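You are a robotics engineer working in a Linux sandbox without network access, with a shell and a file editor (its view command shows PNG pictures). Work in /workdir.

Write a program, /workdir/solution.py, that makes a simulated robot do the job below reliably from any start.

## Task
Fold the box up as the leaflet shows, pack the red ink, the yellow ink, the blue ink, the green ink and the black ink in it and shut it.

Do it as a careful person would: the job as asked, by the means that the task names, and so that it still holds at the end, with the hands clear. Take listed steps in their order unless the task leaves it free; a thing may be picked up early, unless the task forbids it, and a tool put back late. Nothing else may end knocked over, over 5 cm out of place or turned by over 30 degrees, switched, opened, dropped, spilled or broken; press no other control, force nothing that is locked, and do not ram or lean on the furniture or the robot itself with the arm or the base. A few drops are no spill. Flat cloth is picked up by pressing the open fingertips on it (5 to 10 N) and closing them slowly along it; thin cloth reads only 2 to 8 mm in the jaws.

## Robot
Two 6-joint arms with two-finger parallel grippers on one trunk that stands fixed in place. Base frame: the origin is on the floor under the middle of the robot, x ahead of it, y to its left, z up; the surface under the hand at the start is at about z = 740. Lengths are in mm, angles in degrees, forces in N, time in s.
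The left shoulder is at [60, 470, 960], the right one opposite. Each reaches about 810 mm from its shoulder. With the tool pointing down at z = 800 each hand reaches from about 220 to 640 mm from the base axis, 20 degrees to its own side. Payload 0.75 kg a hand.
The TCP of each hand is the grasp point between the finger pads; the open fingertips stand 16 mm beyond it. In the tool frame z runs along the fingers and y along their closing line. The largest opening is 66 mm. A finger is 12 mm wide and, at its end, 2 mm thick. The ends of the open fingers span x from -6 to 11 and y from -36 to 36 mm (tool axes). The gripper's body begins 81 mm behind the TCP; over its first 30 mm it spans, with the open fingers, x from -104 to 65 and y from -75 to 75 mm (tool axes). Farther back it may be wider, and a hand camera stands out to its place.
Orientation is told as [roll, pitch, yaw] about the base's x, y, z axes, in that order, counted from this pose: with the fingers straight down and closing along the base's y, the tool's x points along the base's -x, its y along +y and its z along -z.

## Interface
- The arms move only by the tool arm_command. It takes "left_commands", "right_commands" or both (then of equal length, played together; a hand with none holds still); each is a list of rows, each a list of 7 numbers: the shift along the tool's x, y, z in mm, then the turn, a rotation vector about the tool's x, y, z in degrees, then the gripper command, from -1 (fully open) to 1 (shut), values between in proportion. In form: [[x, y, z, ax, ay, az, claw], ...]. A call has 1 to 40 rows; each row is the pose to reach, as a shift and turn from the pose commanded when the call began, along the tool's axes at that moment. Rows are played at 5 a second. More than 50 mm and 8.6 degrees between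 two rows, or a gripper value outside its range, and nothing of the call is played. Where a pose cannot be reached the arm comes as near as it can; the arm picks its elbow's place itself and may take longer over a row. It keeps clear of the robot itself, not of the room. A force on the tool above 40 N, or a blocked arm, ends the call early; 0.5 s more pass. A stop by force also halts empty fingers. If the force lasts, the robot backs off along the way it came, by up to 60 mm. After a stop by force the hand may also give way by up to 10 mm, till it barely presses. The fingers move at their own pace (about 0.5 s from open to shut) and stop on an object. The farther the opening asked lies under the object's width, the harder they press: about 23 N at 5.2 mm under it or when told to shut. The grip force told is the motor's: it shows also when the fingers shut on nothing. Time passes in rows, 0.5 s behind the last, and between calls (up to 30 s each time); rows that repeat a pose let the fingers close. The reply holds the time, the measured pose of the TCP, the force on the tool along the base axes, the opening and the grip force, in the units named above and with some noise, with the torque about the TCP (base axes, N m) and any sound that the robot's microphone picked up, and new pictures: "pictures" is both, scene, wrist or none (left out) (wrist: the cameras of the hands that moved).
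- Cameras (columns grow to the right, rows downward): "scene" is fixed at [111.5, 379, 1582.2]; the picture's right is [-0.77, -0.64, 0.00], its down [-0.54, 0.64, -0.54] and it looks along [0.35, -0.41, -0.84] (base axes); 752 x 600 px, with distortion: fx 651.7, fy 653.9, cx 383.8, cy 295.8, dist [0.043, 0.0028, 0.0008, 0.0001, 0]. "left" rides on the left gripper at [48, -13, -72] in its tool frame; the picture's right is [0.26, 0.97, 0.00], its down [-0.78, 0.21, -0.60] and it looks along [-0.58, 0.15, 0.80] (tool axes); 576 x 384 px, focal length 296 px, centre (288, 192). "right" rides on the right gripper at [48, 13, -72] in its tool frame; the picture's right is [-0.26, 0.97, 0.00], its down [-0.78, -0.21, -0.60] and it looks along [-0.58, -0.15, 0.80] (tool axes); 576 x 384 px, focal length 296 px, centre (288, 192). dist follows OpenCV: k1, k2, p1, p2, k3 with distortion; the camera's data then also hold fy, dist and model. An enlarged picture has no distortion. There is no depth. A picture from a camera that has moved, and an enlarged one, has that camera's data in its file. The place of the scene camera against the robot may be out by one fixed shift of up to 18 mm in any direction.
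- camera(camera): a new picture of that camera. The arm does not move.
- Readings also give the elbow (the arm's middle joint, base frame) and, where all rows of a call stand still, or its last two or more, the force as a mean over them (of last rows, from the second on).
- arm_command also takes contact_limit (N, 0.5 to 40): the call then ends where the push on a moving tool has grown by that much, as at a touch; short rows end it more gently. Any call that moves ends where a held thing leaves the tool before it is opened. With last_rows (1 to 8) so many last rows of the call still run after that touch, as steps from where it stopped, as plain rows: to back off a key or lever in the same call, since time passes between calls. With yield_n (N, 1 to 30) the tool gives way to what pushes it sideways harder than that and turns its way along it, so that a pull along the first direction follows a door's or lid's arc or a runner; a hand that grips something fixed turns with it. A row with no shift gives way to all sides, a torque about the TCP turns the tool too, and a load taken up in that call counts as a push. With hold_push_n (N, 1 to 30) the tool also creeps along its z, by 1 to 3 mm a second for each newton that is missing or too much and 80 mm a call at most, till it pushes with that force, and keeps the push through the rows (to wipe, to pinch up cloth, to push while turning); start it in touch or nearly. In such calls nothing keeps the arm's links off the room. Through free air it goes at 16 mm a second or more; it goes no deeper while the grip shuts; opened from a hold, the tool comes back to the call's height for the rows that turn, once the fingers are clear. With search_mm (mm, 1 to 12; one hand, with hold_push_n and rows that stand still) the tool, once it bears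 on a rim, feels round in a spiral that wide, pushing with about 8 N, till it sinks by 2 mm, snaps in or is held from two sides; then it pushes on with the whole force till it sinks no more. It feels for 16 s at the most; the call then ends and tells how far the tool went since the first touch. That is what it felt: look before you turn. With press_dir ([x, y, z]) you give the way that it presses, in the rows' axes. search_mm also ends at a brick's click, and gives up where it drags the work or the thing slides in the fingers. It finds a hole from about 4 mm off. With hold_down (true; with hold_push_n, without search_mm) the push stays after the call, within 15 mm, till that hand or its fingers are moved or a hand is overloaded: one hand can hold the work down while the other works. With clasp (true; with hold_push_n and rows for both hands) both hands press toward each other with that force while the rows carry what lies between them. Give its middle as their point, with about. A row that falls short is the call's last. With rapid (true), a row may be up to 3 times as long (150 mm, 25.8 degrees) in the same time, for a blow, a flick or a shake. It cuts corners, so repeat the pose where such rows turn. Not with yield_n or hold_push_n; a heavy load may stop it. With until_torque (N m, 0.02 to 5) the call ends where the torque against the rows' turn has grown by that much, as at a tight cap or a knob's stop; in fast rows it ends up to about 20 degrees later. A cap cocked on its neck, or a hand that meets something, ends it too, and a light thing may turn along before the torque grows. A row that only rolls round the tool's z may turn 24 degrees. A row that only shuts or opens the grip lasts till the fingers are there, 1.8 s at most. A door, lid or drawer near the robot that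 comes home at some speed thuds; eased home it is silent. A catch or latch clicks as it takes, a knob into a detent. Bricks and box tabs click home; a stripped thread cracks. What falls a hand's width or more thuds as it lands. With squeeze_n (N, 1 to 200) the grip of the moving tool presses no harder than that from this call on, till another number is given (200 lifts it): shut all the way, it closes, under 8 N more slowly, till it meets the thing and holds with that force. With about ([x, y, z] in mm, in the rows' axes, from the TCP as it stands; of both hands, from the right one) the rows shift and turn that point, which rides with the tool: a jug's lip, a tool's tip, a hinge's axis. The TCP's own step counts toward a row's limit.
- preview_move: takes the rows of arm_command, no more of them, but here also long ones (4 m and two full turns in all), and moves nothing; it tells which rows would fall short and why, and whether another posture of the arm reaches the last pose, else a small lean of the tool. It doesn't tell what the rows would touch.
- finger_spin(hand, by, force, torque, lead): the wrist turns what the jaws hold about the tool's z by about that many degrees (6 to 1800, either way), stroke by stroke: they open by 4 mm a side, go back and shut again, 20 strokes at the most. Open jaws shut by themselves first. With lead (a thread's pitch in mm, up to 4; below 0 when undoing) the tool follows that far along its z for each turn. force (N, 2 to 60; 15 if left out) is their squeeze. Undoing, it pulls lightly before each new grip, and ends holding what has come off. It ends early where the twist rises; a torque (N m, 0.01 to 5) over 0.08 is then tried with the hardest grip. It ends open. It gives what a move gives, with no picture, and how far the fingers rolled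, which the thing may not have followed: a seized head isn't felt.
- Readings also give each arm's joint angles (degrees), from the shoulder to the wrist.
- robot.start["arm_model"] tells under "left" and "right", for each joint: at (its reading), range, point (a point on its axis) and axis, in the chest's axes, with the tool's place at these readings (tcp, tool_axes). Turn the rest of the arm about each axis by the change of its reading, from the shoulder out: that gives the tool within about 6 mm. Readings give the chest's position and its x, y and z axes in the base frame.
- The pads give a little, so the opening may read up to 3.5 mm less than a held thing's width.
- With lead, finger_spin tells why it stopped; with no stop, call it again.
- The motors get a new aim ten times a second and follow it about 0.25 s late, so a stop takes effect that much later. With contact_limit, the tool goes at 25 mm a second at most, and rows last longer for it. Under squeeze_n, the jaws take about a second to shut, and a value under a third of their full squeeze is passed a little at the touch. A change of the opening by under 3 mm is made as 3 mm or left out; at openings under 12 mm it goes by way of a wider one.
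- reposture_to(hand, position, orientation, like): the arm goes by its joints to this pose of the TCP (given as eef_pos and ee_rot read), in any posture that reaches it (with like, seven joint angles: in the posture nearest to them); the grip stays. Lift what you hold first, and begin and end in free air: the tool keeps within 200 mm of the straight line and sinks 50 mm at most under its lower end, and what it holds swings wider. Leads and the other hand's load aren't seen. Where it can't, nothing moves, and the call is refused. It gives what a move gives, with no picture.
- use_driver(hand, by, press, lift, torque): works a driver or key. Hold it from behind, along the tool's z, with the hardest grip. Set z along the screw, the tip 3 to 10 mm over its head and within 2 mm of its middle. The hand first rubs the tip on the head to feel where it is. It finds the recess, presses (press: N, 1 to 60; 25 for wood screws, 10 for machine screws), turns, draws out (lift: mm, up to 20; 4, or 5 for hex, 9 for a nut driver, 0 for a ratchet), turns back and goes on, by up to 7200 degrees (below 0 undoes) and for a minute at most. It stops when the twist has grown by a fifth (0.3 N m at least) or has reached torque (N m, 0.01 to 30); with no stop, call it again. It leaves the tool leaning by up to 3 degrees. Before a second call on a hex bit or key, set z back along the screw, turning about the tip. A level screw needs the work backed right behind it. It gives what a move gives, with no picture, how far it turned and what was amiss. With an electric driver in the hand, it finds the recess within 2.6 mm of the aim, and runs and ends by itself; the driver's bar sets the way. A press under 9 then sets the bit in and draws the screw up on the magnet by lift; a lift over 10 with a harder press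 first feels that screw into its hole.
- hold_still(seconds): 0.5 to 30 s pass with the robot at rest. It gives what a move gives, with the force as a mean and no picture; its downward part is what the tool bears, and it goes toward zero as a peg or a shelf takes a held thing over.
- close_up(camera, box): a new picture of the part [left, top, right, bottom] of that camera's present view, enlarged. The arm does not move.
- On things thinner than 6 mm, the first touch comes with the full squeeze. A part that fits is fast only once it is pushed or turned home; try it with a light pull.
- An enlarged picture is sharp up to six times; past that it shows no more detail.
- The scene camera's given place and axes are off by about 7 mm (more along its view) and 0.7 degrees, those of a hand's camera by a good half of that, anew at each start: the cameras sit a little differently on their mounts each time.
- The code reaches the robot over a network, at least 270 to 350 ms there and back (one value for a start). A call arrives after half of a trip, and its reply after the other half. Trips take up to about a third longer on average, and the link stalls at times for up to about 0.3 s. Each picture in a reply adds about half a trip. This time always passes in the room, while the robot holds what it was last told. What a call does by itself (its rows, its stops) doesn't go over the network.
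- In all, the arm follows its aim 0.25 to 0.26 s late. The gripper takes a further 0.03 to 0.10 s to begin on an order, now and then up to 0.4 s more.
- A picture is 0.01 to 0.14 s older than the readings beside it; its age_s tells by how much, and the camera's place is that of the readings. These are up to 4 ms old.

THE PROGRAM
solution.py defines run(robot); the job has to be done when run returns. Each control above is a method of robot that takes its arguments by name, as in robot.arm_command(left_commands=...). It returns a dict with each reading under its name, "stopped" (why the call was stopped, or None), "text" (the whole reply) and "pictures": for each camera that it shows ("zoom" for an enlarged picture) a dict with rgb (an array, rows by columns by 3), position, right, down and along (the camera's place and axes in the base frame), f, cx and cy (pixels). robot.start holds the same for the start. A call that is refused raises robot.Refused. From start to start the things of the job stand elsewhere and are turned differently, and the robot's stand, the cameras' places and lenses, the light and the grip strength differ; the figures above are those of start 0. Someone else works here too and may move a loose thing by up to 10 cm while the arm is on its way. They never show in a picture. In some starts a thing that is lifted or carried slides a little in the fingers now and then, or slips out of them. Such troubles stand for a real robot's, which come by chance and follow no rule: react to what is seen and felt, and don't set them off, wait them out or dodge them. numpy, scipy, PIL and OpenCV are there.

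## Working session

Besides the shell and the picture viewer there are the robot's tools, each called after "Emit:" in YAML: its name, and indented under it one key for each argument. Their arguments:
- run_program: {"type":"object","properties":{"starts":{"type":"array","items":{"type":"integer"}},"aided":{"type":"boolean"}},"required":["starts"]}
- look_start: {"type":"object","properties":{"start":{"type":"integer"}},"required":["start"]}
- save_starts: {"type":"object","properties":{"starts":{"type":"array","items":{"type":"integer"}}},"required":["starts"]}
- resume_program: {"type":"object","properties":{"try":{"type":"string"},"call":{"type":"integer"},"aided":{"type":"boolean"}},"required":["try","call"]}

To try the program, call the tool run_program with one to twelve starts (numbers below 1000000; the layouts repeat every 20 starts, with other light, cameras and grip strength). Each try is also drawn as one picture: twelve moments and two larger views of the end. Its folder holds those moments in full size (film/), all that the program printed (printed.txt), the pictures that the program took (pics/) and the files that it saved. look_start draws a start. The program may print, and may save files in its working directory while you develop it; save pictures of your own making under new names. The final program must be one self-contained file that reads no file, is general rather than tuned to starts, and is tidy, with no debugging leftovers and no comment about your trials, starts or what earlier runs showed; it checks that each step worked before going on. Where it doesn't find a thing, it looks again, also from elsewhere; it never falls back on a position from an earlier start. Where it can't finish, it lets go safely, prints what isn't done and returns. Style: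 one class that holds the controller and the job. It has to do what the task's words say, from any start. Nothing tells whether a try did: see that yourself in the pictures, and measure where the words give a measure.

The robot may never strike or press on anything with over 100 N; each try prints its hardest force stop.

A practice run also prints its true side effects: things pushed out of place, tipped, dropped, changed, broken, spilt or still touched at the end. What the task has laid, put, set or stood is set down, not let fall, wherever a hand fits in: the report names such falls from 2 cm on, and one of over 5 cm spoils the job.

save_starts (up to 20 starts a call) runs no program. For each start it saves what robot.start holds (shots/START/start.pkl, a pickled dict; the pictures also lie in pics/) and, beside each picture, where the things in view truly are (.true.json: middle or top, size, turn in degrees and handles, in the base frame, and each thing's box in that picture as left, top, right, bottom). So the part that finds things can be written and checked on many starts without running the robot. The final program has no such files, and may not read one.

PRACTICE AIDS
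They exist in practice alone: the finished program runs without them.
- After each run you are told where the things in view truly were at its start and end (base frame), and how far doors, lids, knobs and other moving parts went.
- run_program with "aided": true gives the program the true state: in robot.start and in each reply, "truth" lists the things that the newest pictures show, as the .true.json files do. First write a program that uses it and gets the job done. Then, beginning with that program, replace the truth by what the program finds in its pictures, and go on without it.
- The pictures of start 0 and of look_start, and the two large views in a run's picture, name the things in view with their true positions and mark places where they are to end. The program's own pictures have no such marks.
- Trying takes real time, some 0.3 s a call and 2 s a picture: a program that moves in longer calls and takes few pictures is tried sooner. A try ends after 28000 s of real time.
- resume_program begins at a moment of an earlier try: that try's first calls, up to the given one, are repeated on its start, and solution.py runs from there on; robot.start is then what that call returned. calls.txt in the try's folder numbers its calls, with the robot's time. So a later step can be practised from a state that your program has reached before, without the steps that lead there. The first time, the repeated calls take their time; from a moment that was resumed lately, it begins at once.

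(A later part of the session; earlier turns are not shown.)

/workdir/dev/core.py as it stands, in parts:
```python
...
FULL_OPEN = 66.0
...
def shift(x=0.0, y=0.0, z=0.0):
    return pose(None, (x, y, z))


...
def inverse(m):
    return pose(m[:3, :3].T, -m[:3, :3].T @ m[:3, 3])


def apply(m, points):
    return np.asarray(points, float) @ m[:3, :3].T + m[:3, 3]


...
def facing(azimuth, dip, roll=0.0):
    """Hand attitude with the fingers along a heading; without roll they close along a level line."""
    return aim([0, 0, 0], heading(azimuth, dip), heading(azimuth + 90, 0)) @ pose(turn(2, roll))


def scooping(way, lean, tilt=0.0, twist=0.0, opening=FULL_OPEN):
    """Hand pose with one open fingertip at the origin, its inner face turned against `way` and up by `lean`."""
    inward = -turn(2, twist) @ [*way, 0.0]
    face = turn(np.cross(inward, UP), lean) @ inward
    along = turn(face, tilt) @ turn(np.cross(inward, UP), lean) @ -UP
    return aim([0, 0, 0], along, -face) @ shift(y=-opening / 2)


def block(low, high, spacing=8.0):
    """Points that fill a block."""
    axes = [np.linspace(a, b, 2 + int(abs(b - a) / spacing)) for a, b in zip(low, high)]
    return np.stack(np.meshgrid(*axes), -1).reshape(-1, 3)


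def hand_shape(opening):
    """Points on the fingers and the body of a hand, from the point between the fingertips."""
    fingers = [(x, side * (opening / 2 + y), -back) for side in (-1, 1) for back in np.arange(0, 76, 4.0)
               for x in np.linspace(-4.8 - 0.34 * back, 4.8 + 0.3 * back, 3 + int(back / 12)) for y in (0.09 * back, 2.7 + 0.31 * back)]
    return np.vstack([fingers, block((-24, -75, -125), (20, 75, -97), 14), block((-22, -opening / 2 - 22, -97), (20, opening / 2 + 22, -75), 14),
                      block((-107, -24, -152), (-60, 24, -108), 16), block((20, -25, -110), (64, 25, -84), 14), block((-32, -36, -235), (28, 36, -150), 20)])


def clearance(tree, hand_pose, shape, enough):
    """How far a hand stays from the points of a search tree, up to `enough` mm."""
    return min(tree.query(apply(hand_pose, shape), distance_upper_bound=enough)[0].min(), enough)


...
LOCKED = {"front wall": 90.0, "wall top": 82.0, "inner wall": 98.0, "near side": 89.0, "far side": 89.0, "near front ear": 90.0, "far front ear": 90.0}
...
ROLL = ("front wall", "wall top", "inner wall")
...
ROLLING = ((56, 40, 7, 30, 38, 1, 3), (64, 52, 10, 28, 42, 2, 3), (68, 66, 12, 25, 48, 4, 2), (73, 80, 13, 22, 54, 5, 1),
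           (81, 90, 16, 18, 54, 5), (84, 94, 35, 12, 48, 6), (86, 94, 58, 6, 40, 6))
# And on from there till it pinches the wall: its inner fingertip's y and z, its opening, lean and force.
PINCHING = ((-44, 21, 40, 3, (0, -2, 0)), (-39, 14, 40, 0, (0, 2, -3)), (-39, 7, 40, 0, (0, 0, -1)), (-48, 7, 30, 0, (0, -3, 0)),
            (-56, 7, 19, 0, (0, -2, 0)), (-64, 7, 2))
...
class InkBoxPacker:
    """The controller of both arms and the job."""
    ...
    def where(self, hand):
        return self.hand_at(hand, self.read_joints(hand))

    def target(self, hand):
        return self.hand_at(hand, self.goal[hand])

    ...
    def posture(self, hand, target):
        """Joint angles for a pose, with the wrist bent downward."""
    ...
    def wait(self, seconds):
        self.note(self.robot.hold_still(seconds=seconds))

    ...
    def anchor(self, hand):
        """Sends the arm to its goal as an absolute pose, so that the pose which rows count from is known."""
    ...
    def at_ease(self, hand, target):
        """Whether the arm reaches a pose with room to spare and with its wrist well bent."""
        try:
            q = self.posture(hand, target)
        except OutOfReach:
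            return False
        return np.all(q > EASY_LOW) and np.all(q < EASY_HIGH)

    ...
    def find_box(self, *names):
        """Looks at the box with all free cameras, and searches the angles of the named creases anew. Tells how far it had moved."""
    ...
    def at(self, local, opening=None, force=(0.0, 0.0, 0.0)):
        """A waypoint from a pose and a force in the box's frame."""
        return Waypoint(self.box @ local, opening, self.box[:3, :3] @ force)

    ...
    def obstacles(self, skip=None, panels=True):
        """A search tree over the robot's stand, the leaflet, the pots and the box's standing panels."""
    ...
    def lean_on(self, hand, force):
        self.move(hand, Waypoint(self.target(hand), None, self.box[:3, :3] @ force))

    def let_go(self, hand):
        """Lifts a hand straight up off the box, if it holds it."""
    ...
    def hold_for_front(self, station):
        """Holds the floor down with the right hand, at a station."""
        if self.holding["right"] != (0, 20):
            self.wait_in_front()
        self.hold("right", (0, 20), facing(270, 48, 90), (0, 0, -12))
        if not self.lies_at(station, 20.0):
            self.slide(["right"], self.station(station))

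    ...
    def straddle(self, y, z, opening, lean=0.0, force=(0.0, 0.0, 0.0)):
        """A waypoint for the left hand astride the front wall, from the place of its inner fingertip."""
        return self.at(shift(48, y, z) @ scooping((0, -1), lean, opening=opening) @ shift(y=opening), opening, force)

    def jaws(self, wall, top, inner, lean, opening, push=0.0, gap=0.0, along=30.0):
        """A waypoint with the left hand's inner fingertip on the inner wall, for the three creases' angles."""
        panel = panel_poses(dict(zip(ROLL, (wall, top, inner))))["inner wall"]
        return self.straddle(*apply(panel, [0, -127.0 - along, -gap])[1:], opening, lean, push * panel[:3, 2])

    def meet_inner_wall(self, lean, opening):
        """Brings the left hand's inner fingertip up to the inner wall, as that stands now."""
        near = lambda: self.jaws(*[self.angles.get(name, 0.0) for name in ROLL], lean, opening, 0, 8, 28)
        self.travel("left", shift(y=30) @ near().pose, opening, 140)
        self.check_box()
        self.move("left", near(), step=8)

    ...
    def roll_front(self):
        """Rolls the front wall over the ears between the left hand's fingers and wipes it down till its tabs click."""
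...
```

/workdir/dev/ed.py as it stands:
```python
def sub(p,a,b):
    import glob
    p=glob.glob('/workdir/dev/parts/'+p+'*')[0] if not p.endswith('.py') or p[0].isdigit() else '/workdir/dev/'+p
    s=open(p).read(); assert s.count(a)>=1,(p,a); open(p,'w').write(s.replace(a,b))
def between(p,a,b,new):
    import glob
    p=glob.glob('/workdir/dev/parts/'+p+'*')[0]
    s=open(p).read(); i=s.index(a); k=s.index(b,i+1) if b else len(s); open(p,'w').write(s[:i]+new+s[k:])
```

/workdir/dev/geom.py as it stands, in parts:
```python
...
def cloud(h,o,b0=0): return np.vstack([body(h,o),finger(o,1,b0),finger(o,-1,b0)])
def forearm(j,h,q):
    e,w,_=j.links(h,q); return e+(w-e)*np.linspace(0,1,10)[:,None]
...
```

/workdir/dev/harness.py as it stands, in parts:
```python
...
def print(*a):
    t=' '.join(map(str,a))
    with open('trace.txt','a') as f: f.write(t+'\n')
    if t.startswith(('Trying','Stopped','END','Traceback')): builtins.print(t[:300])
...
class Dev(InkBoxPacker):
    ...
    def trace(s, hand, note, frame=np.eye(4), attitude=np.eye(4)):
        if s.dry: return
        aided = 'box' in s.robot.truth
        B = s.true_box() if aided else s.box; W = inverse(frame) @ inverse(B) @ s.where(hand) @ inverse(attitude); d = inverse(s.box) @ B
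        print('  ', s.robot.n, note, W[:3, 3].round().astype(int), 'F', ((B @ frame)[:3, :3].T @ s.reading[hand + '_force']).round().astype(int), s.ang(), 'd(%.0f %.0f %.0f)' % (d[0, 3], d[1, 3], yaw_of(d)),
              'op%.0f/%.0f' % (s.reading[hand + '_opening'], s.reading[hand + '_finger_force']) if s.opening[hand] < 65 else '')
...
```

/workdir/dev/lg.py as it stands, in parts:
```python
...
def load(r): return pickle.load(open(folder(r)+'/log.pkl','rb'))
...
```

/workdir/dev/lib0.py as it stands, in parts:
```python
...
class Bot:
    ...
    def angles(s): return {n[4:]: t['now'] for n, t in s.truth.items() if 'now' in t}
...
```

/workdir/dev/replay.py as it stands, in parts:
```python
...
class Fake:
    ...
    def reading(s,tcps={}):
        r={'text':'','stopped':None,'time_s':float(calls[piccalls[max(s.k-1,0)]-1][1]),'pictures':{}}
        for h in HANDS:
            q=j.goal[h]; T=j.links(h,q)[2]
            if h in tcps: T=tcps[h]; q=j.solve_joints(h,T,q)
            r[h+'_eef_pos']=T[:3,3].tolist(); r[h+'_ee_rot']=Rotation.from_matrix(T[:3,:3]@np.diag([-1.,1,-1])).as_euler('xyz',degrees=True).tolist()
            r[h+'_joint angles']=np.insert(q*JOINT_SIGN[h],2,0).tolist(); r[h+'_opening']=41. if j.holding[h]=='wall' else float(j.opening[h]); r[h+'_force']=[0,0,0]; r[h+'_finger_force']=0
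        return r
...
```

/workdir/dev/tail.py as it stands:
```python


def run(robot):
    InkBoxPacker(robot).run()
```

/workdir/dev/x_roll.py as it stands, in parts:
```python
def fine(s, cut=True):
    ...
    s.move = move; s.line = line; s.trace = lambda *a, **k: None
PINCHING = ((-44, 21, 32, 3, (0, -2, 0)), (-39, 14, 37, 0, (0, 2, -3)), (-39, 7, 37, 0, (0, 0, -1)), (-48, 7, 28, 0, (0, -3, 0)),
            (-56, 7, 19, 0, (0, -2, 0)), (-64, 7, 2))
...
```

Emit:
resume_program:
  try: "064_start200"
  call: 445
  aided: true

```text
start 200: the program ran to its end; ended at 972 s after 62 calls; force stops 0; side effects: inkbox is still touched; inkbox front is still touched; inkbox inner is still touched; picture: runs/068_start200/film.png
truly, at the start (base frame, mm): box middle [421.0, -100.0, 741.0], turned 155.0 degrees; red ink middle [296.0, 247.0, 750.0], turned -162.0 degrees; box inside top [421.0, -102.0, 743.0], turned 155.0 degrees; yellow ink middle [378.0, 156.0, 750.0], turned 130.0 degrees; blue ink middle [463.0, 159.0, 750.0], turned -46.0 degrees; green ink middle [456.0, 235.0, 750.0], turned 123.0 degrees; black ink middle [619.0, 200.0, 750.0], turned -156.0 degrees; box right side middle [317.0, -50.0, 741.0], turned to 0.0 degrees (shut 90.0, open 0.0); box right front ear middle [359.0, 37.0, 741.0], turned to -0.0 degrees (shut 90.0, open 0.0); box right back ear middle [276.0, -137.0, 741.0], turned to 0.0 degrees (shut 90.0, open 0.0); box front wall middle [463.0, -14.0, 741.0], turned to -0.0 degrees (shut 90.0, open 0.0); box back wall middle [380.0, -187.0, 741.0], turned to -0.0 degrees (shut 90.0, open 0.0); box wall top middle [474.0, 11.0, 741.0], turned to -0.0 degrees (shut 90.0, open 0.0); box inner wall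 middle [486.0, 35.0, 741.0], turned to -0.0 degrees (shut 90.0, open 0.0); box left side middle [526.0, -150.0, 741.0], turned to 0.0 degrees (shut 90.0, open 0.0); box right lid wing middle [245.0, -226.0, 741.0], turned to 0.0 degrees (shut 90.0, open 0.0)
truly, at the end (base frame, mm): box middle [347.0, -87.0, 746.0], turned -179.0 degrees; box inside top [347.0, -89.0, 748.0], turned -179.0 degrees; yellow ink middle [378.0, 156.0, 750.0], turned 130.0 degrees; blue ink middle [463.0, 159.0, 750.0], turned -46.0 degrees; green ink middle [456.0, 235.0, 750.0], turned 123.0 degrees; black ink middle [619.0, 200.0, 750.0], turned -156.0 degrees; box right front ear middle [283.0, -20.0, 773.0], turned to 89.6 degrees (shut 90.0, open 0.0); box back wall middle [348.0, -183.0, 744.0], turned to 0.3 degrees (shut 90.0, open 0.0); box front wall middle [346.0, -16.0, 772.0], turned to 89.4 degrees (shut 90.0, open 0.0); box inner wall middle [346.0, -27.0, 777.0], turned to 112.9 degrees (shut 90.0, open 0.0); box wall top middle [346.0, -19.0, 798.0], turned to 52.4 degrees (shut 90.0, open 0.0); box left back ear middle [413.0, -156.0, 769.0], turned to 88.4 degrees (shut 90.0, open 0.0); box right back ear middle [282.0, -157.0, 770.0], turned to 89.1 degrees (shut 90.0, open 0.0); box right side middle [254.0, -89.0, 771.0], turned to 87.8 degrees (shut 90.0, open 0.0); box lid middle [349.0, -273.0, 743.0], turned to 0.3 degrees (shut 90.0, open 0.0); box left front ear middle [409.0, -18.0, 772.0], turned to 89.6 degrees (shut 90.0, open 0.0)
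truly, parts that move: box right side turns from 90 (shut) to 0 (open) degrees: 0 at the start, 0 to 88 on the way, 87.8 at the end; box right front ear turns from 90 (shut) to 0 (open) degrees: -0 at the start, -0 to 90 on the way, 89.6 at the end; box right back ear turns from 90 (shut) to 0 (open) degrees: 0 at the start, 0 to 89.4 on the way, 89.1 at the end; box front wall turns from 90 (shut) to 0 (open) degrees: -0 at the start, -0 to 90.6 on the way, 89.4 at the end; box back wall turns from 90 (shut) to 0 (open) degrees: -0 at the start, -0.3 to 1.8 on the way, 0.3 at the end; box wall top turns from 90 (shut) to 0 (open) degrees: -0 at the start, -0 to 61 on the way, 52.4 at the end; box inner wall turns from 90 (shut) to 0 (open) degrees: -0 at the start, -0 to 120.7 on the way, 112.9 at the end; box left side turns from 90 (shut) to 0 (open) degrees: 0 at the start, 0 to 88 on the way, 87.9 at the end
END t972 507
```

```bash
cd /workdir/runs; tail -n +9 $(ls -d 0* | tail -1)/trace.txt | cut -c1-150
```

```text
   464 l in [-127   63] out [-160   44] F [-8  2] op38/0 | 43 27 6 | sides 82 81 ears 85 86 d(-1 0 0) tilt 0 R [22  4] 23
   465 l in [-51  28] out [-92  23] F [-6  8] op41/2 | 88 57 94 | sides 86 86 ears 89 89 d(-1 0 0) tilt 0 R [22  5] 22
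   466 l in [-52  21] out [-78  19] F [-10   6] op26/1 | 89 57 102 | sides 87 87 ears 90 90 d(-1 -1 -1) tilt 0 R [22  5] 20
   467 r in [-48  17] out [-74  16] F [-6  5] op26/1 | 89 52 104 | sides 87 87 ears 90 90 d(-1 -7 -1) tilt 0 R [67  5] 11
   468 l in [-55   6] out [-73   6] F [ 3 -2] op17/19 | 90 55 114 | sides 87 87 ears 90 90 d(-1 -4 0) tilt 0 R [68  4] 18
   469 r in [-64   6] out [-73   6] F [-5 -4] op9/13 | 91 59 121 | sides 88 87 ears 90 90 d(-2 -1 1) tilt 0 R [66  6] 0
   471 l in [-64   4] out [-73   4] F [17 15] op9/13 | 90 60 119 | sides 88 88 ears 90 90 d(-2 2 0) tilt 0 R [61  6] -3
   473 l in [-64   4] out [-73   4] F [20 20] op9/13 | 90 60 119 | sides 88 88 ears 90 90 d(-2 2 0) tilt 0 R [60  6] -3
   475 l in [-64   4] out [-73   4] F [16 25] op9/12 | 90 61 119 | sides 88 88 ears 90 90 d(-2 2 0) tilt 0 R [60  7] -2
   477 l in [-52  10] out [-73  10] F [-1 -6] op21/2 | 89 52 113 | sides 88 88 ears 90 90 d(1 -8 0) tilt 2 R [70  7] -2
   478 l in [-63  12] out [-72  12] F [-2 -3] op9/15 | 90 59 121 | sides 88 88 ears 90 90 d(1 -2 0) tilt 2 R [64  7] -2
   479 r in [-63  12] out [-72  12] F [ 4 -4] op9/14 | 90 59 120 | sides 88 88 ears 90 90 d(-0 -2 0) tilt 3 R [63  7] -2
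   481 l in [-64   4] out [-73   4] F [-1 19] op9/14 | 90 60 119 | sides 88 88 ears 90 90 d(1 -4 0) tilt 0 R [65  8] -2
   483 l in [-64   4] out [-73   4] F [-8 23] op9/15 | 90 60 119 | sides 88 88 ears 90 90 d(1 -4 0) tilt 0 R [65  8] -1
   485 l in [-64   4] out [-73   4] F [-3 30] op9/14 | 90 60 119 | sides 88 88 ears 90 90 d(1 -4 0) tilt 0 R [65  8] -2
   487 l in [-53  10] out [-73  10] F [-2 -7] op21/2 | 89 52 113 | sides 88 88 ears 90 90 d(1 -7 0) tilt 1 R [68  8] -2
   488 l in [-64  11] out [-73  11] F [-1 -4] op9/14 | 91 59 121 | sides 88 88 ears 90 90 d(1 -1 0) tilt 1 R [62  8] 0
   489 r in [-65  12] out [-73  12] F [-1 -4] op9/14 | 90 59 120 | sides 88 88 ears 90 90 d(1 0 0) tilt 1 R [61  8] -1
   491 l in [-64   4] out [-73   4] F [ 7 16] op9/14 | 90 60 120 | sides 88 88 ears 90 90 d(-0 0 0) tilt 0 R [61  8] -2
   493 l in [-65   4] out [-73   4] F [ 4 22] op9/14 | 90 61 119 | sides 88 88 ears 90 90 d(-0 0 0) tilt 0 R [61  8] -1
   495 l in [-65   4] out [-74   4] F [-7 25] op9/14 | 90 61 119 | sides 88 88 ears 90 90 d(-0 0 0) tilt 0 R [61  8] -1
   497 l in [-53  14] out [-73  14] F [13 -5] op21/2 | 89 53 113 | sides 88 88 ears 90 90 d(-1 -4 0) tilt 3 R [65  9] 0
   498 l in [-63  15] out [-72  15] F [-8 -4] op9/16 | 91 59 121 | sides 88 88 ears 90 90 d(-0 -1 0) tilt 3 R [62  9] 0
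   499 r in [-64  15] out [-72  15] F [-7 -3] op9/15 | 90 59 120 | sides 88 88 ears 90 90 d(-0 -1 0) tilt 3 R [62  9] 1
   501 l in [-64   4] out [-73   4] F [ 2 25] op9/14 | 90 60 120 | sides 88 88 ears 90 90 d(-0 -3 0) tilt 0 R [64  9] 0
   503 l in [-64   4] out [-73   4] F [ 3 27] op9/15 | 90 60 119 | sides 88 88 ears 90 90 d(-0 -3 0) tilt 0 R [64  9] -2
   505 l in [-64   4] out [-72   4] F [11 34] op9/15 | 90 60 119 | sides 88 88 ears 90 90 d(-0 -3 0) tilt 0 R [64  9] -1
   507 l in [-53  11] out [-74  11] F [-2 -6] op20/2 | 89 52 113 | sides 88 88 ears 90 90 d(-0 -7 0) tilt 1 R [68  9] 0
END t972 507
```

```bash
cd /workdir/dev; cat > t_press.py <<'EOF'
import pickle; from core import *; from geom import cloud, forearm
n,d,_=pickle.load(open('replay_64_200/ck_445.pkl','rb')); j=InkBoxPacker.__new__(InkBoxPacker); j.__dict__.update(d)
j.angles.update(LOCKED); tree=j.obstacles()
L=j.straddle(-67,5,9).pose; qL=j.posture('left',L); T=cKDTree(np.vstack([apply(L,cloud('left',9)),forearm(j,'left',qL)]))
print('now',T.query(apply(j.box@shift(0,62,5)@facing(275,48,90),cloud('right',0)))[0].min())
out=[]
for x,az,dip,roll in product((-60,-45,-30,-15,0),(250,260,275,290,305),(25,32,40,48),(90,45,0)):
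    R=j.box@shift(x,-66,54)@facing(az,dip,roll)
    if not j.at_ease('right',R): continue
    c=min(T.query(apply(shift(z=z)@R,cloud('right',0)))[0].min() for z in (0,12)); S=hand_shape(0)
    out.append((round(c,1),x,az,dip,roll,round(clearance(tree,R,S[S[:,2]<-25],50)),j.posture('right',R).round()))
for o in sorted(out,key=lambda o:-o[0])[:14]: print(o)
print()
for o in out:
    if o[2]==275 and o[4]==90: print(o)
EOF
python t_press.py
```

```text
now 69.60268046804948
(np.float64(21.9), -60, 305, 25, 90, 8, array([ 33.,  61.,  65.,  66.,  76., -32.]))
(np.float64(20.2), -60, 290, 25, 90, 1, array([ 33.,  53.,  83.,  78.,  62., -39.]))
(np.float64(20.2), -60, 305, 25, 0, 4, array([  33.,   60.,   66.,   66.,   76., -123.]))
(np.float64(19.5), -60, 305, 25, 45, 2, array([ 33.,  60.,  65.,  66.,  76., -78.]))
(np.float64(19.2), -60, 275, 25, 90, 1, array([ 35.,  47.,  97.,  96.,  51., -48.]))
(np.float64(18.4), -60, 290, 25, 0, 1, array([  33.,   52.,   83.,   79.,   62., -130.]))
(np.float64(17.2), -60, 275, 25, 0, 1, array([  35.,   46.,   97.,   96.,   51., -139.]))
(np.float64(16.8), -45, 290, 25, 90, 1, array([ 34.,  51.,  87.,  80.,  61., -41.]))
(np.float64(16.3), -60, 305, 32, 90, 12, array([ 34.,  58.,  66.,  60.,  72., -29.]))
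(np.float64(16.2), -45, 305, 25, 90, 2, array([ 33.,  59.,  70.,  67.,  74., -35.]))
(np.float64(15.6), -60, 305, 32, 45, 5, array([ 34.,  57.,  66.,  60.,  72., -74.]))
(np.float64(15.3), -60, 290, 25, 45, 7, array([ 33.,  52.,  83.,  78.,  62., -84.]))
(np.float64(15.2), -60, 305, 32, 0, 7, array([  34.,   57.,   67.,   61.,   72., -119.]))
(np.float64(14.9), -45, 290, 25, 0, 2, array([  34.,   51.,   87.,   80.,   61., -132.]))

(np.float64(19.2), -60, 275, 25, 90, 1, array([ 35.,  47.,  97.,  96.,  51., -48.]))
(np.float64(13.7), -60, 275, 32, 90, 2, array([ 37.,  44.,  96.,  87.,  45., -39.]))
(np.float64(7.6), -60, 275, 40, 90, 11, array([ 38.,  42.,  94.,  75.,  39., -26.]))
(np.float64(3.0), -60, 275, 48, 90, 25, array([ 41.,  41.,  91.,  59.,  37., -10.]))
(np.float64(11.1), -45, 275, 25, 90, 2, array([ 36.,  45., 100.,  98.,  50., -51.]))
(np.float64(10.8), -45, 275, 32, 90, 3, array([ 38.,  43.,  99.,  90.,  44., -42.]))
(np.float64(5.9), -45, 275, 40, 90, 17, array([ 40.,  40.,  97.,  77.,  38., -29.]))
(np.float64(2.1), -45, 275, 48, 90, 29, array([ 42.,  39.,  94.,  61.,  35., -12.]))
(np.float64(4.4), -30, 275, 25, 90, 3, array([ 37.,  44., 103., 101.,  50., -53.]))
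(np.float64(4.3), -30, 275, 32, 90, 4, array([ 39.,  41., 102.,  93.,  43., -44.]))
(np.float64(4.8), -30, 275, 40, 90, 19, array([ 41.,  39., 100.,  80.,  37., -31.]))
(np.float64(3.9), -30, 275, 48, 90, 29, array([ 43.,  37.,  97.,  64.,  34., -14.]))
(np.float64(3.0), -15, 275, 25, 90, 4, array([ 39.,  43., 106., 103.,  50., -56.]))
(np.float64(2.7), -15, 275, 32, 90, 6, array([ 40.,  40., 105.,  96.,  43., -47.]))
(np.float64(2.2), -15, 275, 40, 90, 20, array([ 42.,  37., 103.,  83.,  36., -33.]))
(np.float64(2.1), -15, 275, 48, 90, 29, array([ 45.,  36., 100.,  66.,  32., -15.]))
(np.float64(1.6), 0, 275, 32, 90, 12, array([ 42.,  39., 108.,  99.,  42., -50.]))
(np.float64(1.2), 0, 275, 40, 90, 27, array([ 44.,  36., 106.,  86.,  35., -36.]))
(np.float64(1.5), 0, 275, 48, 90, 29, array([ 46.,  35., 103.,  69.,  31., -17.]))
```

```bash
cd /workdir/dev; cat > t_press.py <<'EOF'
import pickle; from core import *; from geom import cloud, forearm
n,d,_=pickle.load(open('replay_64_200/ck_445.pkl','rb')); j=InkBoxPacker.__new__(InkBoxPacker); j.__dict__.update(d)
j.angles.update(LOCKED); tree=j.obstacles(); stand=j.obstacles(panels=False)
side=cKDTree(apply(j.box,block((90,-69,3),(90,69,50),2)))
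for lx,tilt,lz in ((48,0,12),(48,12,12),(48,20,12),(48,20,16),(40,20,12),(40,28,12)):
  L=j.box@shift(lx,-66,lz)@scooping((0,-1),0,tilt,opening=9)@shift(y=9); qL=j.posture('left',L); T=cKDTree(np.vstack([apply(L,cloud('left',9)),forearm(j,'left',qL)]))
  print(lx,tilt,lz,qL.round(),'stand',round(clearance(stand,L,cloud('left',9),60)),'side',round(clearance(side,L,hand_shape(9),60),1))
  out=[]
  for x,az,dip,roll in product((-60,-45,-30),(275,290,305),(36,42,48),(90,)):
    R=j.box@shift(x,-66,54)@facing(az,dip,roll)
    if not j.at_ease('right',R): continue
    c=min(T.query(apply(shift(z=z)@R,cloud('right',0)))[0].min() for z in (0,12)); S=hand_shape(0)
    out.append((round(c),x,az,dip,round(clearance(tree,R,S[S[:,2]<-25],50))))
  print('   ',sorted(out,key=lambda o:-min(o[0],1.5*o[4]))[:6])
EOF
python t_press.py
```

```text
48 0 12 [-65.  54.  60.   3.  66. -68.] stand 47 side 24.7
    [(17, -60, 305, 36, 14), (11, -60, 305, 42, 17), (10, -45, 275, 36, 11), (10, -45, 305, 36, 7), (9, -60, 290, 42, 15), (8, -60, 275, 42, 15)]
48 12 12 [-69.  51.  67.  16.  58. -79.] stand 27 side 14.1
    [(31, -60, 305, 42, 17), (23, -60, 290, 42, 15), (22, -60, 305, 48, 20), (40, -60, 305, 36, 14), (18, -60, 290, 48, 21), (17, -45, 305, 42, 16)]
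48 20 12 [-72.  50.  71.  26.  55. -88.] stand 14 side 6.4
    [(35, -60, 290, 48, 21), (40, -60, 305, 48, 20), (26, -45, 305, 48, 21), (48, -60, 305, 42, 17), (27, -45, 290, 42, 16), (34, -45, 305, 42, 16)]
48 20 16 [-72.  49.  71.  26.  56. -88.] stand 14 side 8.8
    [(35, -60, 290, 48, 21), (39, -60, 305, 48, 20), (47, -60, 305, 42, 17), (25, -45, 305, 48, 21), (24, -60, 275, 48, 25), (25, -45, 290, 42, 16)]
40 20 12 [-72.  50.  70.  26.  55. -87.] stand 22 side 12.8
    [(33, -60, 305, 48, 20), (29, -60, 290, 48, 21), (40, -60, 305, 42, 17), (27, -45, 305, 42, 16), (26, -60, 275, 42, 15), (33, -60, 290, 42, 15)]
40 28 12 [-74.  50.  73.  37.  54. -97.] stand 13 side 4.6
    [(41, -60, 290, 48, 21), (35, -45, 305, 48, 21), (31, -45, 290, 48, 25), (49, -60, 305, 48, 20), (28, -45, 275, 42, 20), (56, -60, 305, 42, 17)]
```

```bash
cd /workdir/dev; cat ed.py; sed -n '/def straddle/,$p' parts/60_fold.py | sed -n '1,4p;33,80p'
```

```text
def sub(p,a,b):
    import glob
    p=glob.glob('/workdir/dev/parts/'+p+'*')[0] if not p.endswith('.py') or p[0].isdigit() else '/workdir/dev/'+p
    s=open(p).read(); assert s.count(a)>=1,(p,a); open(p,'w').write(s.replace(a,b))
def between(p,a,b,new):
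    import glob
    p=glob.glob('/workdir/dev/parts/'+p+'*')[0]
    s=open(p).read(); i=s.index(a); k=s.index(b,i+1) if b else len(s); open(p,'w').write(s[:i]+new+s[k:])
    def straddle(self, y, z, opening, lean=0.0, force=(0.0, 0.0, 0.0)):
        """A waypoint for the left hand astride the front wall, from the place of its inner fingertip."""
        return self.at(shift(48, y, z) @ scooping((0, -1), lean, opening=opening) @ shift(y=opening), opening, force)


    def roll_front(self):
        """Rolls the front wall over the ears between the left hand's fingers and wipes it down till its tabs click."""
        self.hold_for_front("roll")
        self.lean_on("right", (0, -4, -18))
        way = [w for w in ROLLING if sum(w[:3]) > sum(self.angles.get(name, 0.0) for name in ROLL) + 8 or w[0] > 82]
        self.meet_inner_wall(*way[0][3:5])
        self.move("left", *[self.jaws(*w) for w in way], step=6)
        self.trace("left", "rolled")
        attitude, self.holding["right"] = facing(275, 48, 90), (0, 62)
        self.move("right", self.target("right"), *[self.at(shift(0, y, z) @ attitude) for y, z in ((40, 15), (62, 12), (62, 5))],
                  self.at(shift(0, 62, 5) @ attitude, None, (0, 0, -9)), step=10)
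        self.wipe_tabs_home()
        self.let_go("left")
        self.let_go("right")
        self.find_box(*ROLL[:1 if self.clicks else 3])
        if self.angles["front wall"] < 80:
            self.clicks, self.set_creases = 0, set()

    def wipe_tabs_home(self):
        """Pinches the rolled wall and wipes its inner side down, harder each time, till both tabs have clicked."""
        self.holding["left"], grasp = "wall", [self.straddle(*w) for w in PINCHING]
        for _ in range(4):
            with suppress(Stopped):
                self.move("left", *grasp, step=5)
                self.lean_on("right", (0, 0, -3))
                self.wait(1)
                self.trace("left", "pinched")
                if self.reading["left_opening"] > 18:
                    return
                for force in (10, 16, 22):
                    if self.clicks < 2:
                        self.move("left", self.straddle(-67, 5, 2, 0, (0, -5, -force)))
                        self.wait(1)
                        self.trace("left", f"wiped {force}")
            if self.clicks < 2:
                self.move("left", self.straddle(-67, 5, 2), self.straddle(-58, 7, 20), self.straddle(-58, 14, 20), step=5)
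            if self.clicks >= 2:
                return
            if "left" in self.adrift:
                self.anchor("left")
            grasp = [self.straddle(-66, 14, 2)]
```

```bash
cd /workdir/dev; cat > /tmp/e.py <<'EOF'
from ed import *
sub('05', '''PINCHING = ((-44, 21, 40, 3, (0, -2, 0)), (-39, 14, 40, 0, (0, 2, -3)), (-39, 7, 40, 0, (0, 0, -1)), (-48, 7, 30, 0, (0, -3, 0)),''',
          '''PINCHING = ((-44, 21, 32, 3, (0, -2, 0)), (-39, 14, 37, 0, (0, 2, -3)), (-39, 7, 37, 0, (0, 0, -1)), (-48, 7, 28, 0, (0, -3, 0)),''')
sub('60', '''    def straddle(self, y, z, opening, lean=0.0, force=(0.0, 0.0, 0.0)):''', '''    def straddle(self, y, z, opening, lean=0.0, force=(0.0, 0.0, 0.0), tilt=0.0):''')
sub('60', '''scooping((0, -1), lean, opening=opening)''', '''scooping((0, -1), lean, tilt, opening=opening)''')
between('60', '    def roll_front(self):', None, '''    def roll_front(self):
        """Rolls the front wall over the ears between the left hand's fingers and wipes it down till its tabs click."""
        self.hold_for_front("roll")
        self.lean_on("right", (0, -4, -18))
        way = [w for w in ROLLING if sum(w[:3]) > sum(self.angles.get(name, 0.0) for name in ROLL) + 8 or w[0] > 82]
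        self.meet_inner_wall(*way[0][3:5])
        self.move("left", *[self.jaws(*w) for w in way], step=6)
        self.trace("left", "rolled")
        # The outer finger keeps the box from sliding forward while the right hand makes room.
        self.move("left", self.straddle(-51, 22, 25, 3, (0, -4, -3)), step=4)
        attitude, self.holding["right"] = facing(275, 48, 90), (0, 62)
        self.move("right", self.target("right"), *[self.at(shift(0, y, z) @ attitude) for y, z in ((40, 15), (62, 12), (62, 5))],
                  self.at(shift(0, 62, 5) @ attitude, None, (0, 0, -9)), step=10)
        self.wipe_tabs_home()
        if not self.clicks:
            self.lean_on("right", (0, 0, -9))
            self.move("left", self.straddle(-12, 14, FULL_OPEN), step=5)
            self.holding["left"] = "astride"
            self.angles.update(zip(ROLL, (50.0, 38.0, 60.0)))
        self.let_go("left")
        self.let_go("right")
        self.find_box("front wall", *([] if self.clicks else ["inner wall"]))
        if self.angles["front wall"] < 80:
            self.clicks, self.set_creases = 0, set()

    def wipe_tabs_home(self):
        """Pinches the rolled wall and wipes its inner side down, harder each time, till both tabs have clicked."""
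        self.holding["left"], grasp = "wall", [self.straddle(*w) for w in PINCHING]
        for tilt in (0, 12, 12, 12):
            with suppress(Stopped):
                self.move("left", *grasp, step=5)
                self.lean_on("right", (0, 0, -3))
                self.wait(1)
                self.trace("left", "pinched")
                if self.reading["left_opening"] > 18:
                    return
                for force in (10, 16, 22):
                    if self.clicks < 2:
                        self.move("left", self.straddle(-67, 5, 2, 0, (0, -5, -force), tilt))
                        self.wait(1)
                        self.trace("left", f"wiped {force}")
            if self.clicks < 2 and tilt:
                self.press_wall_top()
            if self.clicks < 2:
                self.move("left", *[self.straddle(*w, tilt=tilt) for w in ((-67, 5, 2), (-58, 7, 20))], self.straddle(-58, 14, 20, tilt=12), step=5)
            if self.clicks >= 2:
                return
            if "left" in self.adrift:
                self.anchor("left")
            grasp = [self.straddle(-66, 14, 2, tilt=12)]

    def press_wall_top(self):
        """Presses the pinched wall down with the right hand, for the ears may hold its top too high for the tabs."""
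        back, y = self.target("right"), apply(inverse(self.box), self.where("left")[:3, 3])[1] - 1.0
        over = lambda z, force=0.0: self.at(shift(-60, y, z) @ facing(298, 45, 90), None, (0, 0, -force))
        way = [back, shift(z=66) @ back, over(74), over(58)]
        self.lean_on("left", (0, 0, -8))
        self.move("right", *way, step=12)
        with suppress(Stopped):
            for force in (12, 19, 26):
                if self.clicks < 2:
                    self.move("right", over(53, force))
                    self.wait(1)
                    self.trace("right", f"pressed {force}")
        self.move("right", *way[::-1], step=12)
''')
EOF
PYTHONPATH=. python /tmp/e.py
cat x_common.py > x_roll.py; cat >> x_roll.py <<'EOF'
def experiment(s):
    fine(s, False)
    m = s.move; new = PINCHING; first = [True]
    def move(hand, *w, **k):
        if first[0] and hand == 'left' and k.get('step') == 4: first[0] = False; return
        return m(hand, *w, **k)
    s.move = move
    globals()['PINCHING'] = ((-44, 21, 40, 3, (0, -2, 0)), (-39, 14, 40, 0, (0, 2, -3)), (-39, 7, 40, 0, (0, 0, -1)), (-48, 7, 30, 0, (0, -3, 0)), (-56, 7, 19, 0, (0, -2, 0)), (-64, 7, 2))
    s.roll_front()
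    globals()['PINCHING'] = new
    if not s.set_creases: s.roll_front()
EOF
python build.py x_roll.py 64_200 445
```

```text
resume 064_start200 call 445
```

Emit:
resume_program:
  try: "064_start200"
  call: 445
  aided: true

```text
start 200: the program ran to its end; ended at 979 s after 67 calls; force stops 0; side effects: none; picture: runs/069_start200/film.png
truly, at the start (base frame, mm): box middle [421.0, -100.0, 741.0], turned 155.0 degrees; red ink middle [296.0, 247.0, 750.0], turned -162.0 degrees; box inside top [421.0, -102.0, 743.0], turned 155.0 degrees; yellow ink middle [378.0, 156.0, 750.0], turned 130.0 degrees; blue ink middle [463.0, 159.0, 750.0], turned -46.0 degrees; green ink middle [456.0, 235.0, 750.0], turned 123.0 degrees; black ink middle [619.0, 200.0, 750.0], turned -156.0 degrees; box right side middle [317.0, -50.0, 741.0], turned to 0.0 degrees (shut 90.0, open 0.0); box right front ear middle [359.0, 37.0, 741.0], turned to -0.0 degrees (shut 90.0, open 0.0); box right back ear middle [276.0, -137.0, 741.0], turned to 0.0 degrees (shut 90.0, open 0.0); box front wall middle [463.0, -14.0, 741.0], turned to -0.0 degrees (shut 90.0, open 0.0); box back wall middle [380.0, -187.0, 741.0], turned to -0.0 degrees (shut 90.0, open 0.0); box wall top middle [474.0, 11.0, 741.0], turned to -0.0 degrees (shut 90.0, open 0.0); box inner wall middle [486.0, 35.0, 741.0], turned to -0.0 degrees (shut 90.0, open 0.0); box left side middle [526.0, -150.0, 741.0], turned to 0.0 degrees (shut 90.0, open 0.0); box right lid wing middle [245.0, -226.0, 741.0], turned to 0.0 degrees (shut 90.0, open 0.0)
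truly, at the end (base frame, mm): box middle [346.0, -90.0, 741.0], turned -179.0 degrees; red ink middle [296.0, 247.0, 750.0], turned -162.0 degrees; box inside top [346.0, -91.0, 743.0], turned -179.0 degrees; yellow ink middle [378.0, 156.0, 750.0], turned 130.0 degrees; blue ink middle [463.0, 159.0, 750.0], turned -46.0 degrees; green ink middle [456.0, 235.0, 750.0], turned 123.0 degrees; black ink middle [619.0, 200.0, 750.0], turned -156.0 degrees; box inner wall middle [345.0, -8.0, 799.0], turned to 63.6 degrees (shut 90.0, open 0.0); box right front ear middle [279.0, -20.0, 769.0], turned to 84.6 degrees (shut 90.0, open 0.0); box wall top middle [344.0, 12.0, 783.0], turned to 32.2 degrees (shut 90.0, open 0.0); box left back ear middle [415.0, -157.0, 769.0], turned to 88.4 degrees (shut 90.0, open 0.0); box right back ear middle [280.0, -159.0, 768.0], turned to 89.2 degrees (shut 90.0, open 0.0); box right side middle [252.0, -91.0, 766.0], turned to 83.5 degrees (shut 90.0, open 0.0); box back wall middle [348.0, -185.0, 742.0], turned to 0.0 degrees (shut 90.0, open 0.0); box front wall middle [344.0, -3.0, 761.0], turned to 51.9 degrees (shut 90.0, open 0.0); box left side middle [441.0, -88.0, 765.0], turned to 81.6 degrees (shut 90.0, open 0.0)
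truly, parts that move: box right side turns from 90 (shut) to 0 (open) degrees: 0 at the start, 0 to 87.1 on the way, 83.5 at the end; box right front ear turns from 90 (shut) to 0 (open) degrees: -0 at the start, -0 to 94.4 on the way, 84.6 at the end; box right back ear turns from 90 (shut) to 0 (open) degrees: 0 at the start, 0 to 89.4 on the way, 89.2 at the end; box front wall turns from 90 (shut) to 0 (open) degrees: -0 at the start, -0 to 90.9 on the way, 51.9 at the end; box back wall turns from 90 (shut) to 0 (open) degrees: -0 at the start, -0 to 3.3 on the way, 0 at the end; box wall top turns from 90 (shut) to 0 (open) degrees: -0 at the start, -0 to 63.9 on the way, 32.2 at the end; box inner wall turns from 90 (shut) to 0 (open) degrees: -0 at the start, -0 to 114.4 on the way, 63.6 at the end; box left side turns from 90 (shut) to 0 (open) degrees: 0 at the start, 0 to 92.2 on the way, 81.6 at the end
END t977 512
```

```bash
cd /workdir/runs; tail -n +9 $(ls -d 0* | tail -1)/trace.txt | cut -c1-150
```

```text
   464 l in [-127   63] out [-160   44] F [-8  2] op38/0 | 43 27 6 | sides 82 81 ears 85 86 d(-1 0 0) tilt 0 R [22  4] 22
   465 l in [-52  24] out [-93  20] F [-8  6] op41/2 | 88 64 92 | sides 87 87 ears 89 89 d(-1 0 0) tilt 0 R [22  4] 22
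   466 r in [-40  20] out [-81  16] F [-5  4] op41/1 | 87 58 87 | sides 87 87 ears 89 89 d(-0 -13 -2) tilt 0 R [73  5] 9
   467 l in [-43   4] out [-74   4] F [-3 -5] op31/21 | 89 45 104 | sides 86 87 ears 89 89 d(-1 -10 -1) tilt 0 R [73  5] 15
   468 r in [-43   4] out [-73   4] F [ 0 -6] op30/19 | 89 43 108 | sides 86 87 ears 89 89 d(-0 -9 -1) tilt 0 R [73  5] 1
   470 r in [-45   6] out [-73   6] F [ 0 -5] op29/20 | 89 38 114 | sides 86 87 ears 90 90 d(1 -7 0) tilt 1 R [71  5] 11
   471 l in [-9 13] out [-75  13] F [-20   2] op66/0 | 82 32 64 | sides 84 87 ears 88 88 d(1 -7 0) tilt 1 R [71  5] 12
   472 l in [-10  18] out [-76  19] F [-10  -2] op66/0 | 81 32 64 | sides 84 87 ears 88 88 d(1 -6 0) tilt 3 R [70  5] 13
   473 l in [ -8 117] out [-74 117] F [-1 -5] op66/0 | 50 32 63 | sides 84 82 ears 85 88 d(1 -6 0) tilt 0 R [71  5] 12
   474 r in [ -7 119] out [-73 120] F [-1 -5] op66/0 | 50 32 63 | sides 84 82 ears 85 88 d(1 -6 0) tilt 0 R [70 19] -7
   475 r in [ -7 121] out [-73 120] F [ 2 -5] op66/0 | 50 32 63 | sides 84 82 ears 85 87 d(1 -6 0) tilt 0 R [ 69 118] -6
   479 see q0.86 (339 -92 181) fw:49 iw:61 e(0 -1 -0)  | fw=50 wt=32 iw=63
   486 see q0.89 (339 -93 181)  e(-0 -1 -0)  | 
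   487 r in [-200  150] out [-200  149] F [ 6 -3] op66/0 | 50 32 63 | sides 84 82 ears 85 87 d(0 1 0) tilt 0 R [19 25] 5
   488 r in [-200  150] out [-200  150] F [ 6 -2] op66/0 | 50 32 63 | sides 84 82 ears 85 87 d(0 1 0) tilt 0 R [20  5] 15
   489 r in [-200  150] out [-200  150] F [ 6 -3] op66/0 | 50 32 63 | sides 84 82 ears 85 87 d(0 1 0) tilt 0 R [20  4] 15
   490 r in [-200  150] out [-200  150] F [ 5 -1] op66/0 | 50 32 63 | sides 84 82 ears 85 87 d(0 1 0) tilt 0 R [20  4] 20
   495 VISION q0.89 (339 -92 181)  e(1 0 -0) nfe+13 | 
   496 l in [-89  67] out [-139   47] F [-10   2] op54/0 | 50 32 63 | sides 84 82 ears 85 86 d(-1 -0 0) tilt 0 R [20  4] 22
   497 l in [-41  45] out [-82  40] F [-10  20] op41/2 | 84 38 78 | sides 84 92 ears 89 111 d(-1 -0 0) tilt 0 R [20  4] 20
   498 l in [-42  44] out [-74  41] F [-18  21] op33/17 | 87 15 102 | sides 84 92 ears 89 110 d(-1 -0 0) tilt 0 R [20  4] 20
   499 r in [-41  44] out [-74  41] F [-10  21] op32/17 | 89 16 102 | sides 84 92 ears 89 110 d(-1 -0 0) tilt 0 R [63  4] 15
   500 l in [-31  36] out [-72  34] F [1 7] op41/22 | 91 24 96 | sides 84 92 ears 94 108 d(-1 -0 0) tilt 0 R [63  4] 16
   501 r in [-33  36] out [-73  34] F [-2  4] op40/22 | 91 23 97 | sides 84 92 ears 94 107 d(-1 1 0) tilt 0 R [62  5] -4
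   503 r in [-36  35] out [-72  34] F [-3  6] op36/22 | 91 21 102 | sides 84 92 ears 93 105 d(-1 2 0) tilt 0 R [62  5] 9
   504 l in [-17  12] out [-83  12] F [-18   2] op66/0 | 74 32 64 | sides 84 92 ears 87 87 d(-1 2 0) tilt 0 R [62  5] 12
   505 l in [-16  17] out [-82  17] F [-5 -3] op66/0 | 76 32 64 | sides 84 92 ears 87 87 d(-1 3 0) tilt 1 R [61  5] 13
   506 l in [-15 118] out [-81 119] F [-1 -4] op66/0 | 52 32 64 | sides 84 82 ears 85 87 d(-1 3 0) tilt 0 R [61  5] 11
   507 r in [-14 121] out [-80 121] F [-2 -4] op66/0 | 52 32 64 | sides 84 82 ears 85 87 d(-1 3 0) tilt 0 R [61 19] -8
   508 r in [-14 122] out [-79 122] F [ 1 -4] op66/0 | 52 32 64 | sides 84 82 ears 85 86 d(-1 3 0) tilt 0 R [ 62 119] -6
   512 see q0.89 (339 -94 181) fw:51 iw:59 e(-0 -1 -0) nfe+12 | 
END t977 512
```

```bash
cd /workdir/dev; ls; diff -r parts_v9 parts
```

```text
an.py
build.py
con.py
core.py
dall
data11.py
dry.py
e1.py
e2.py
e3.py
ed.py
geom.py
harness.py
harness_v1.py
lg.py
lib0.py
model.py
o1.py
o2.py
o3.py
o4.py
o5.py
opt.py
parts
parts_v1
parts_v2
parts_v3
parts_v4
parts_v5
parts_v6
parts_v7
parts_v8
parts_v9
replay.py
replay_64_200
rolls.py
sag.py
sag2.py
sag3.py
sag4.py
sag5.py
shots.py
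t1.py
t2.py
t3.py
t4.py
t5.py
t6.py
t_cal.py
t_cal2.py
t_cal3.py
t_cal4.py
t_ink.py
t_ink2.py
t_press.py
t_reach.py
t_track.py
tail.py
top.py
tr.py
x1.py
x2.py
x3.py
x4.py
x5.py
x6.py
x7.py
x8.py
x9.py
x_common.py
x_roll.py
xe.py
xl.py
xlid.py
xs.py
diff -r parts_v9/05_blank.py parts/05_blank.py
109c109
< PINCHING = ((-44, 21, 40, 3, (0, -2, 0)), (-39, 14, 40, 0, (0, 2, -3)), (-39, 7, 40, 0, (0, 0, -1)), (-48, 7, 30, 0, (0, -3, 0)),
---
> PINCHING = ((-44, 21, 32, 3, (0, -2, 0)), (-39, 14, 37, 0, (0, 2, -3)), (-39, 7, 37, 0, (0, 0, -1)), (-48, 7, 28, 0, (0, -3, 0)),
diff -r parts_v9/60_fold.py parts/60_fold.py
125c125
<     def straddle(self, y, z, opening, lean=0.0, force=(0.0, 0.0, 0.0)):
---
>     def straddle(self, y, z, opening, lean=0.0, force=(0.0, 0.0, 0.0), tilt=0.0):
127c127
<         return self.at(shift(48, y, z) @ scooping((0, -1), lean, opening=opening) @ shift(y=opening), opening, force)
---
>         return self.at(shift(48, y, z) @ scooping((0, -1), lean, tilt, opening=opening) @ shift(y=opening), opening, force)
165a166,167
>         # The outer finger keeps the box from sliding forward while the right hand makes room.
>         self.move("left", self.straddle(-51, 22, 25, 3, (0, -4, -3)), step=4)
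169a172,176
>         if not self.clicks:
>             self.lean_on("right", (0, 0, -9))
>             self.move("left", self.straddle(-12, 14, FULL_OPEN), step=5)
>             self.holding["left"] = "astride"
>             self.angles.update(zip(ROLL, (50.0, 38.0, 60.0)))
172c179
<         self.find_box(*ROLL[:1 if self.clicks else 3])
---
>         self.find_box("front wall", *([] if self.clicks else ["inner wall"]))
179c186
<         for _ in range(4):
---
>         for tilt in (0, 12, 12, 12):
189c196
<                         self.move("left", self.straddle(-67, 5, 2, 0, (0, -5, -force)))
---
>                         self.move("left", self.straddle(-67, 5, 2, 0, (0, -5, -force), tilt))
191a199,200
>             if self.clicks < 2 and tilt:
>                 self.press_wall_top()
193c202
<                 self.move("left", self.straddle(-67, 5, 2), self.straddle(-58, 7, 20), self.straddle(-58, 14, 20), step=5)
---
>                 self.move("left", *[self.straddle(*w, tilt=tilt) for w in ((-67, 5, 2), (-58, 7, 20))], self.straddle(-58, 14, 20, tilt=12), step=5)
198c207,222
<             grasp = [self.straddle(-66, 14, 2)]
---
>             grasp = [self.straddle(-66, 14, 2, tilt=12)]
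> 
>     def press_wall_top(self):
>         """Presses the pinched wall down with the right hand, for the ears may hold its top too high for the tabs."""
>         back, y = self.target("right"), apply(inverse(self.box), self.where("left")[:3, 3])[1] - 1.0
>         over = lambda z, force=0.0: self.at(shift(-60, y, z) @ facing(298, 45, 90), None, (0, 0, -force))
>         way = [back, shift(z=66) @ back, over(74), over(58)]
>         self.lean_on("left", (0, 0, -8))
>         self.move("right", *way, step=12)
>         with suppress(Stopped):
>             for force in (12, 19, 26):
>                 if self.clicks < 2:
>                     self.move("right", over(53, force))
>                     self.wait(1)
>                     self.trace("right", f"pressed {force}")
>         self.move("right", *way[::-1], step=12)
```

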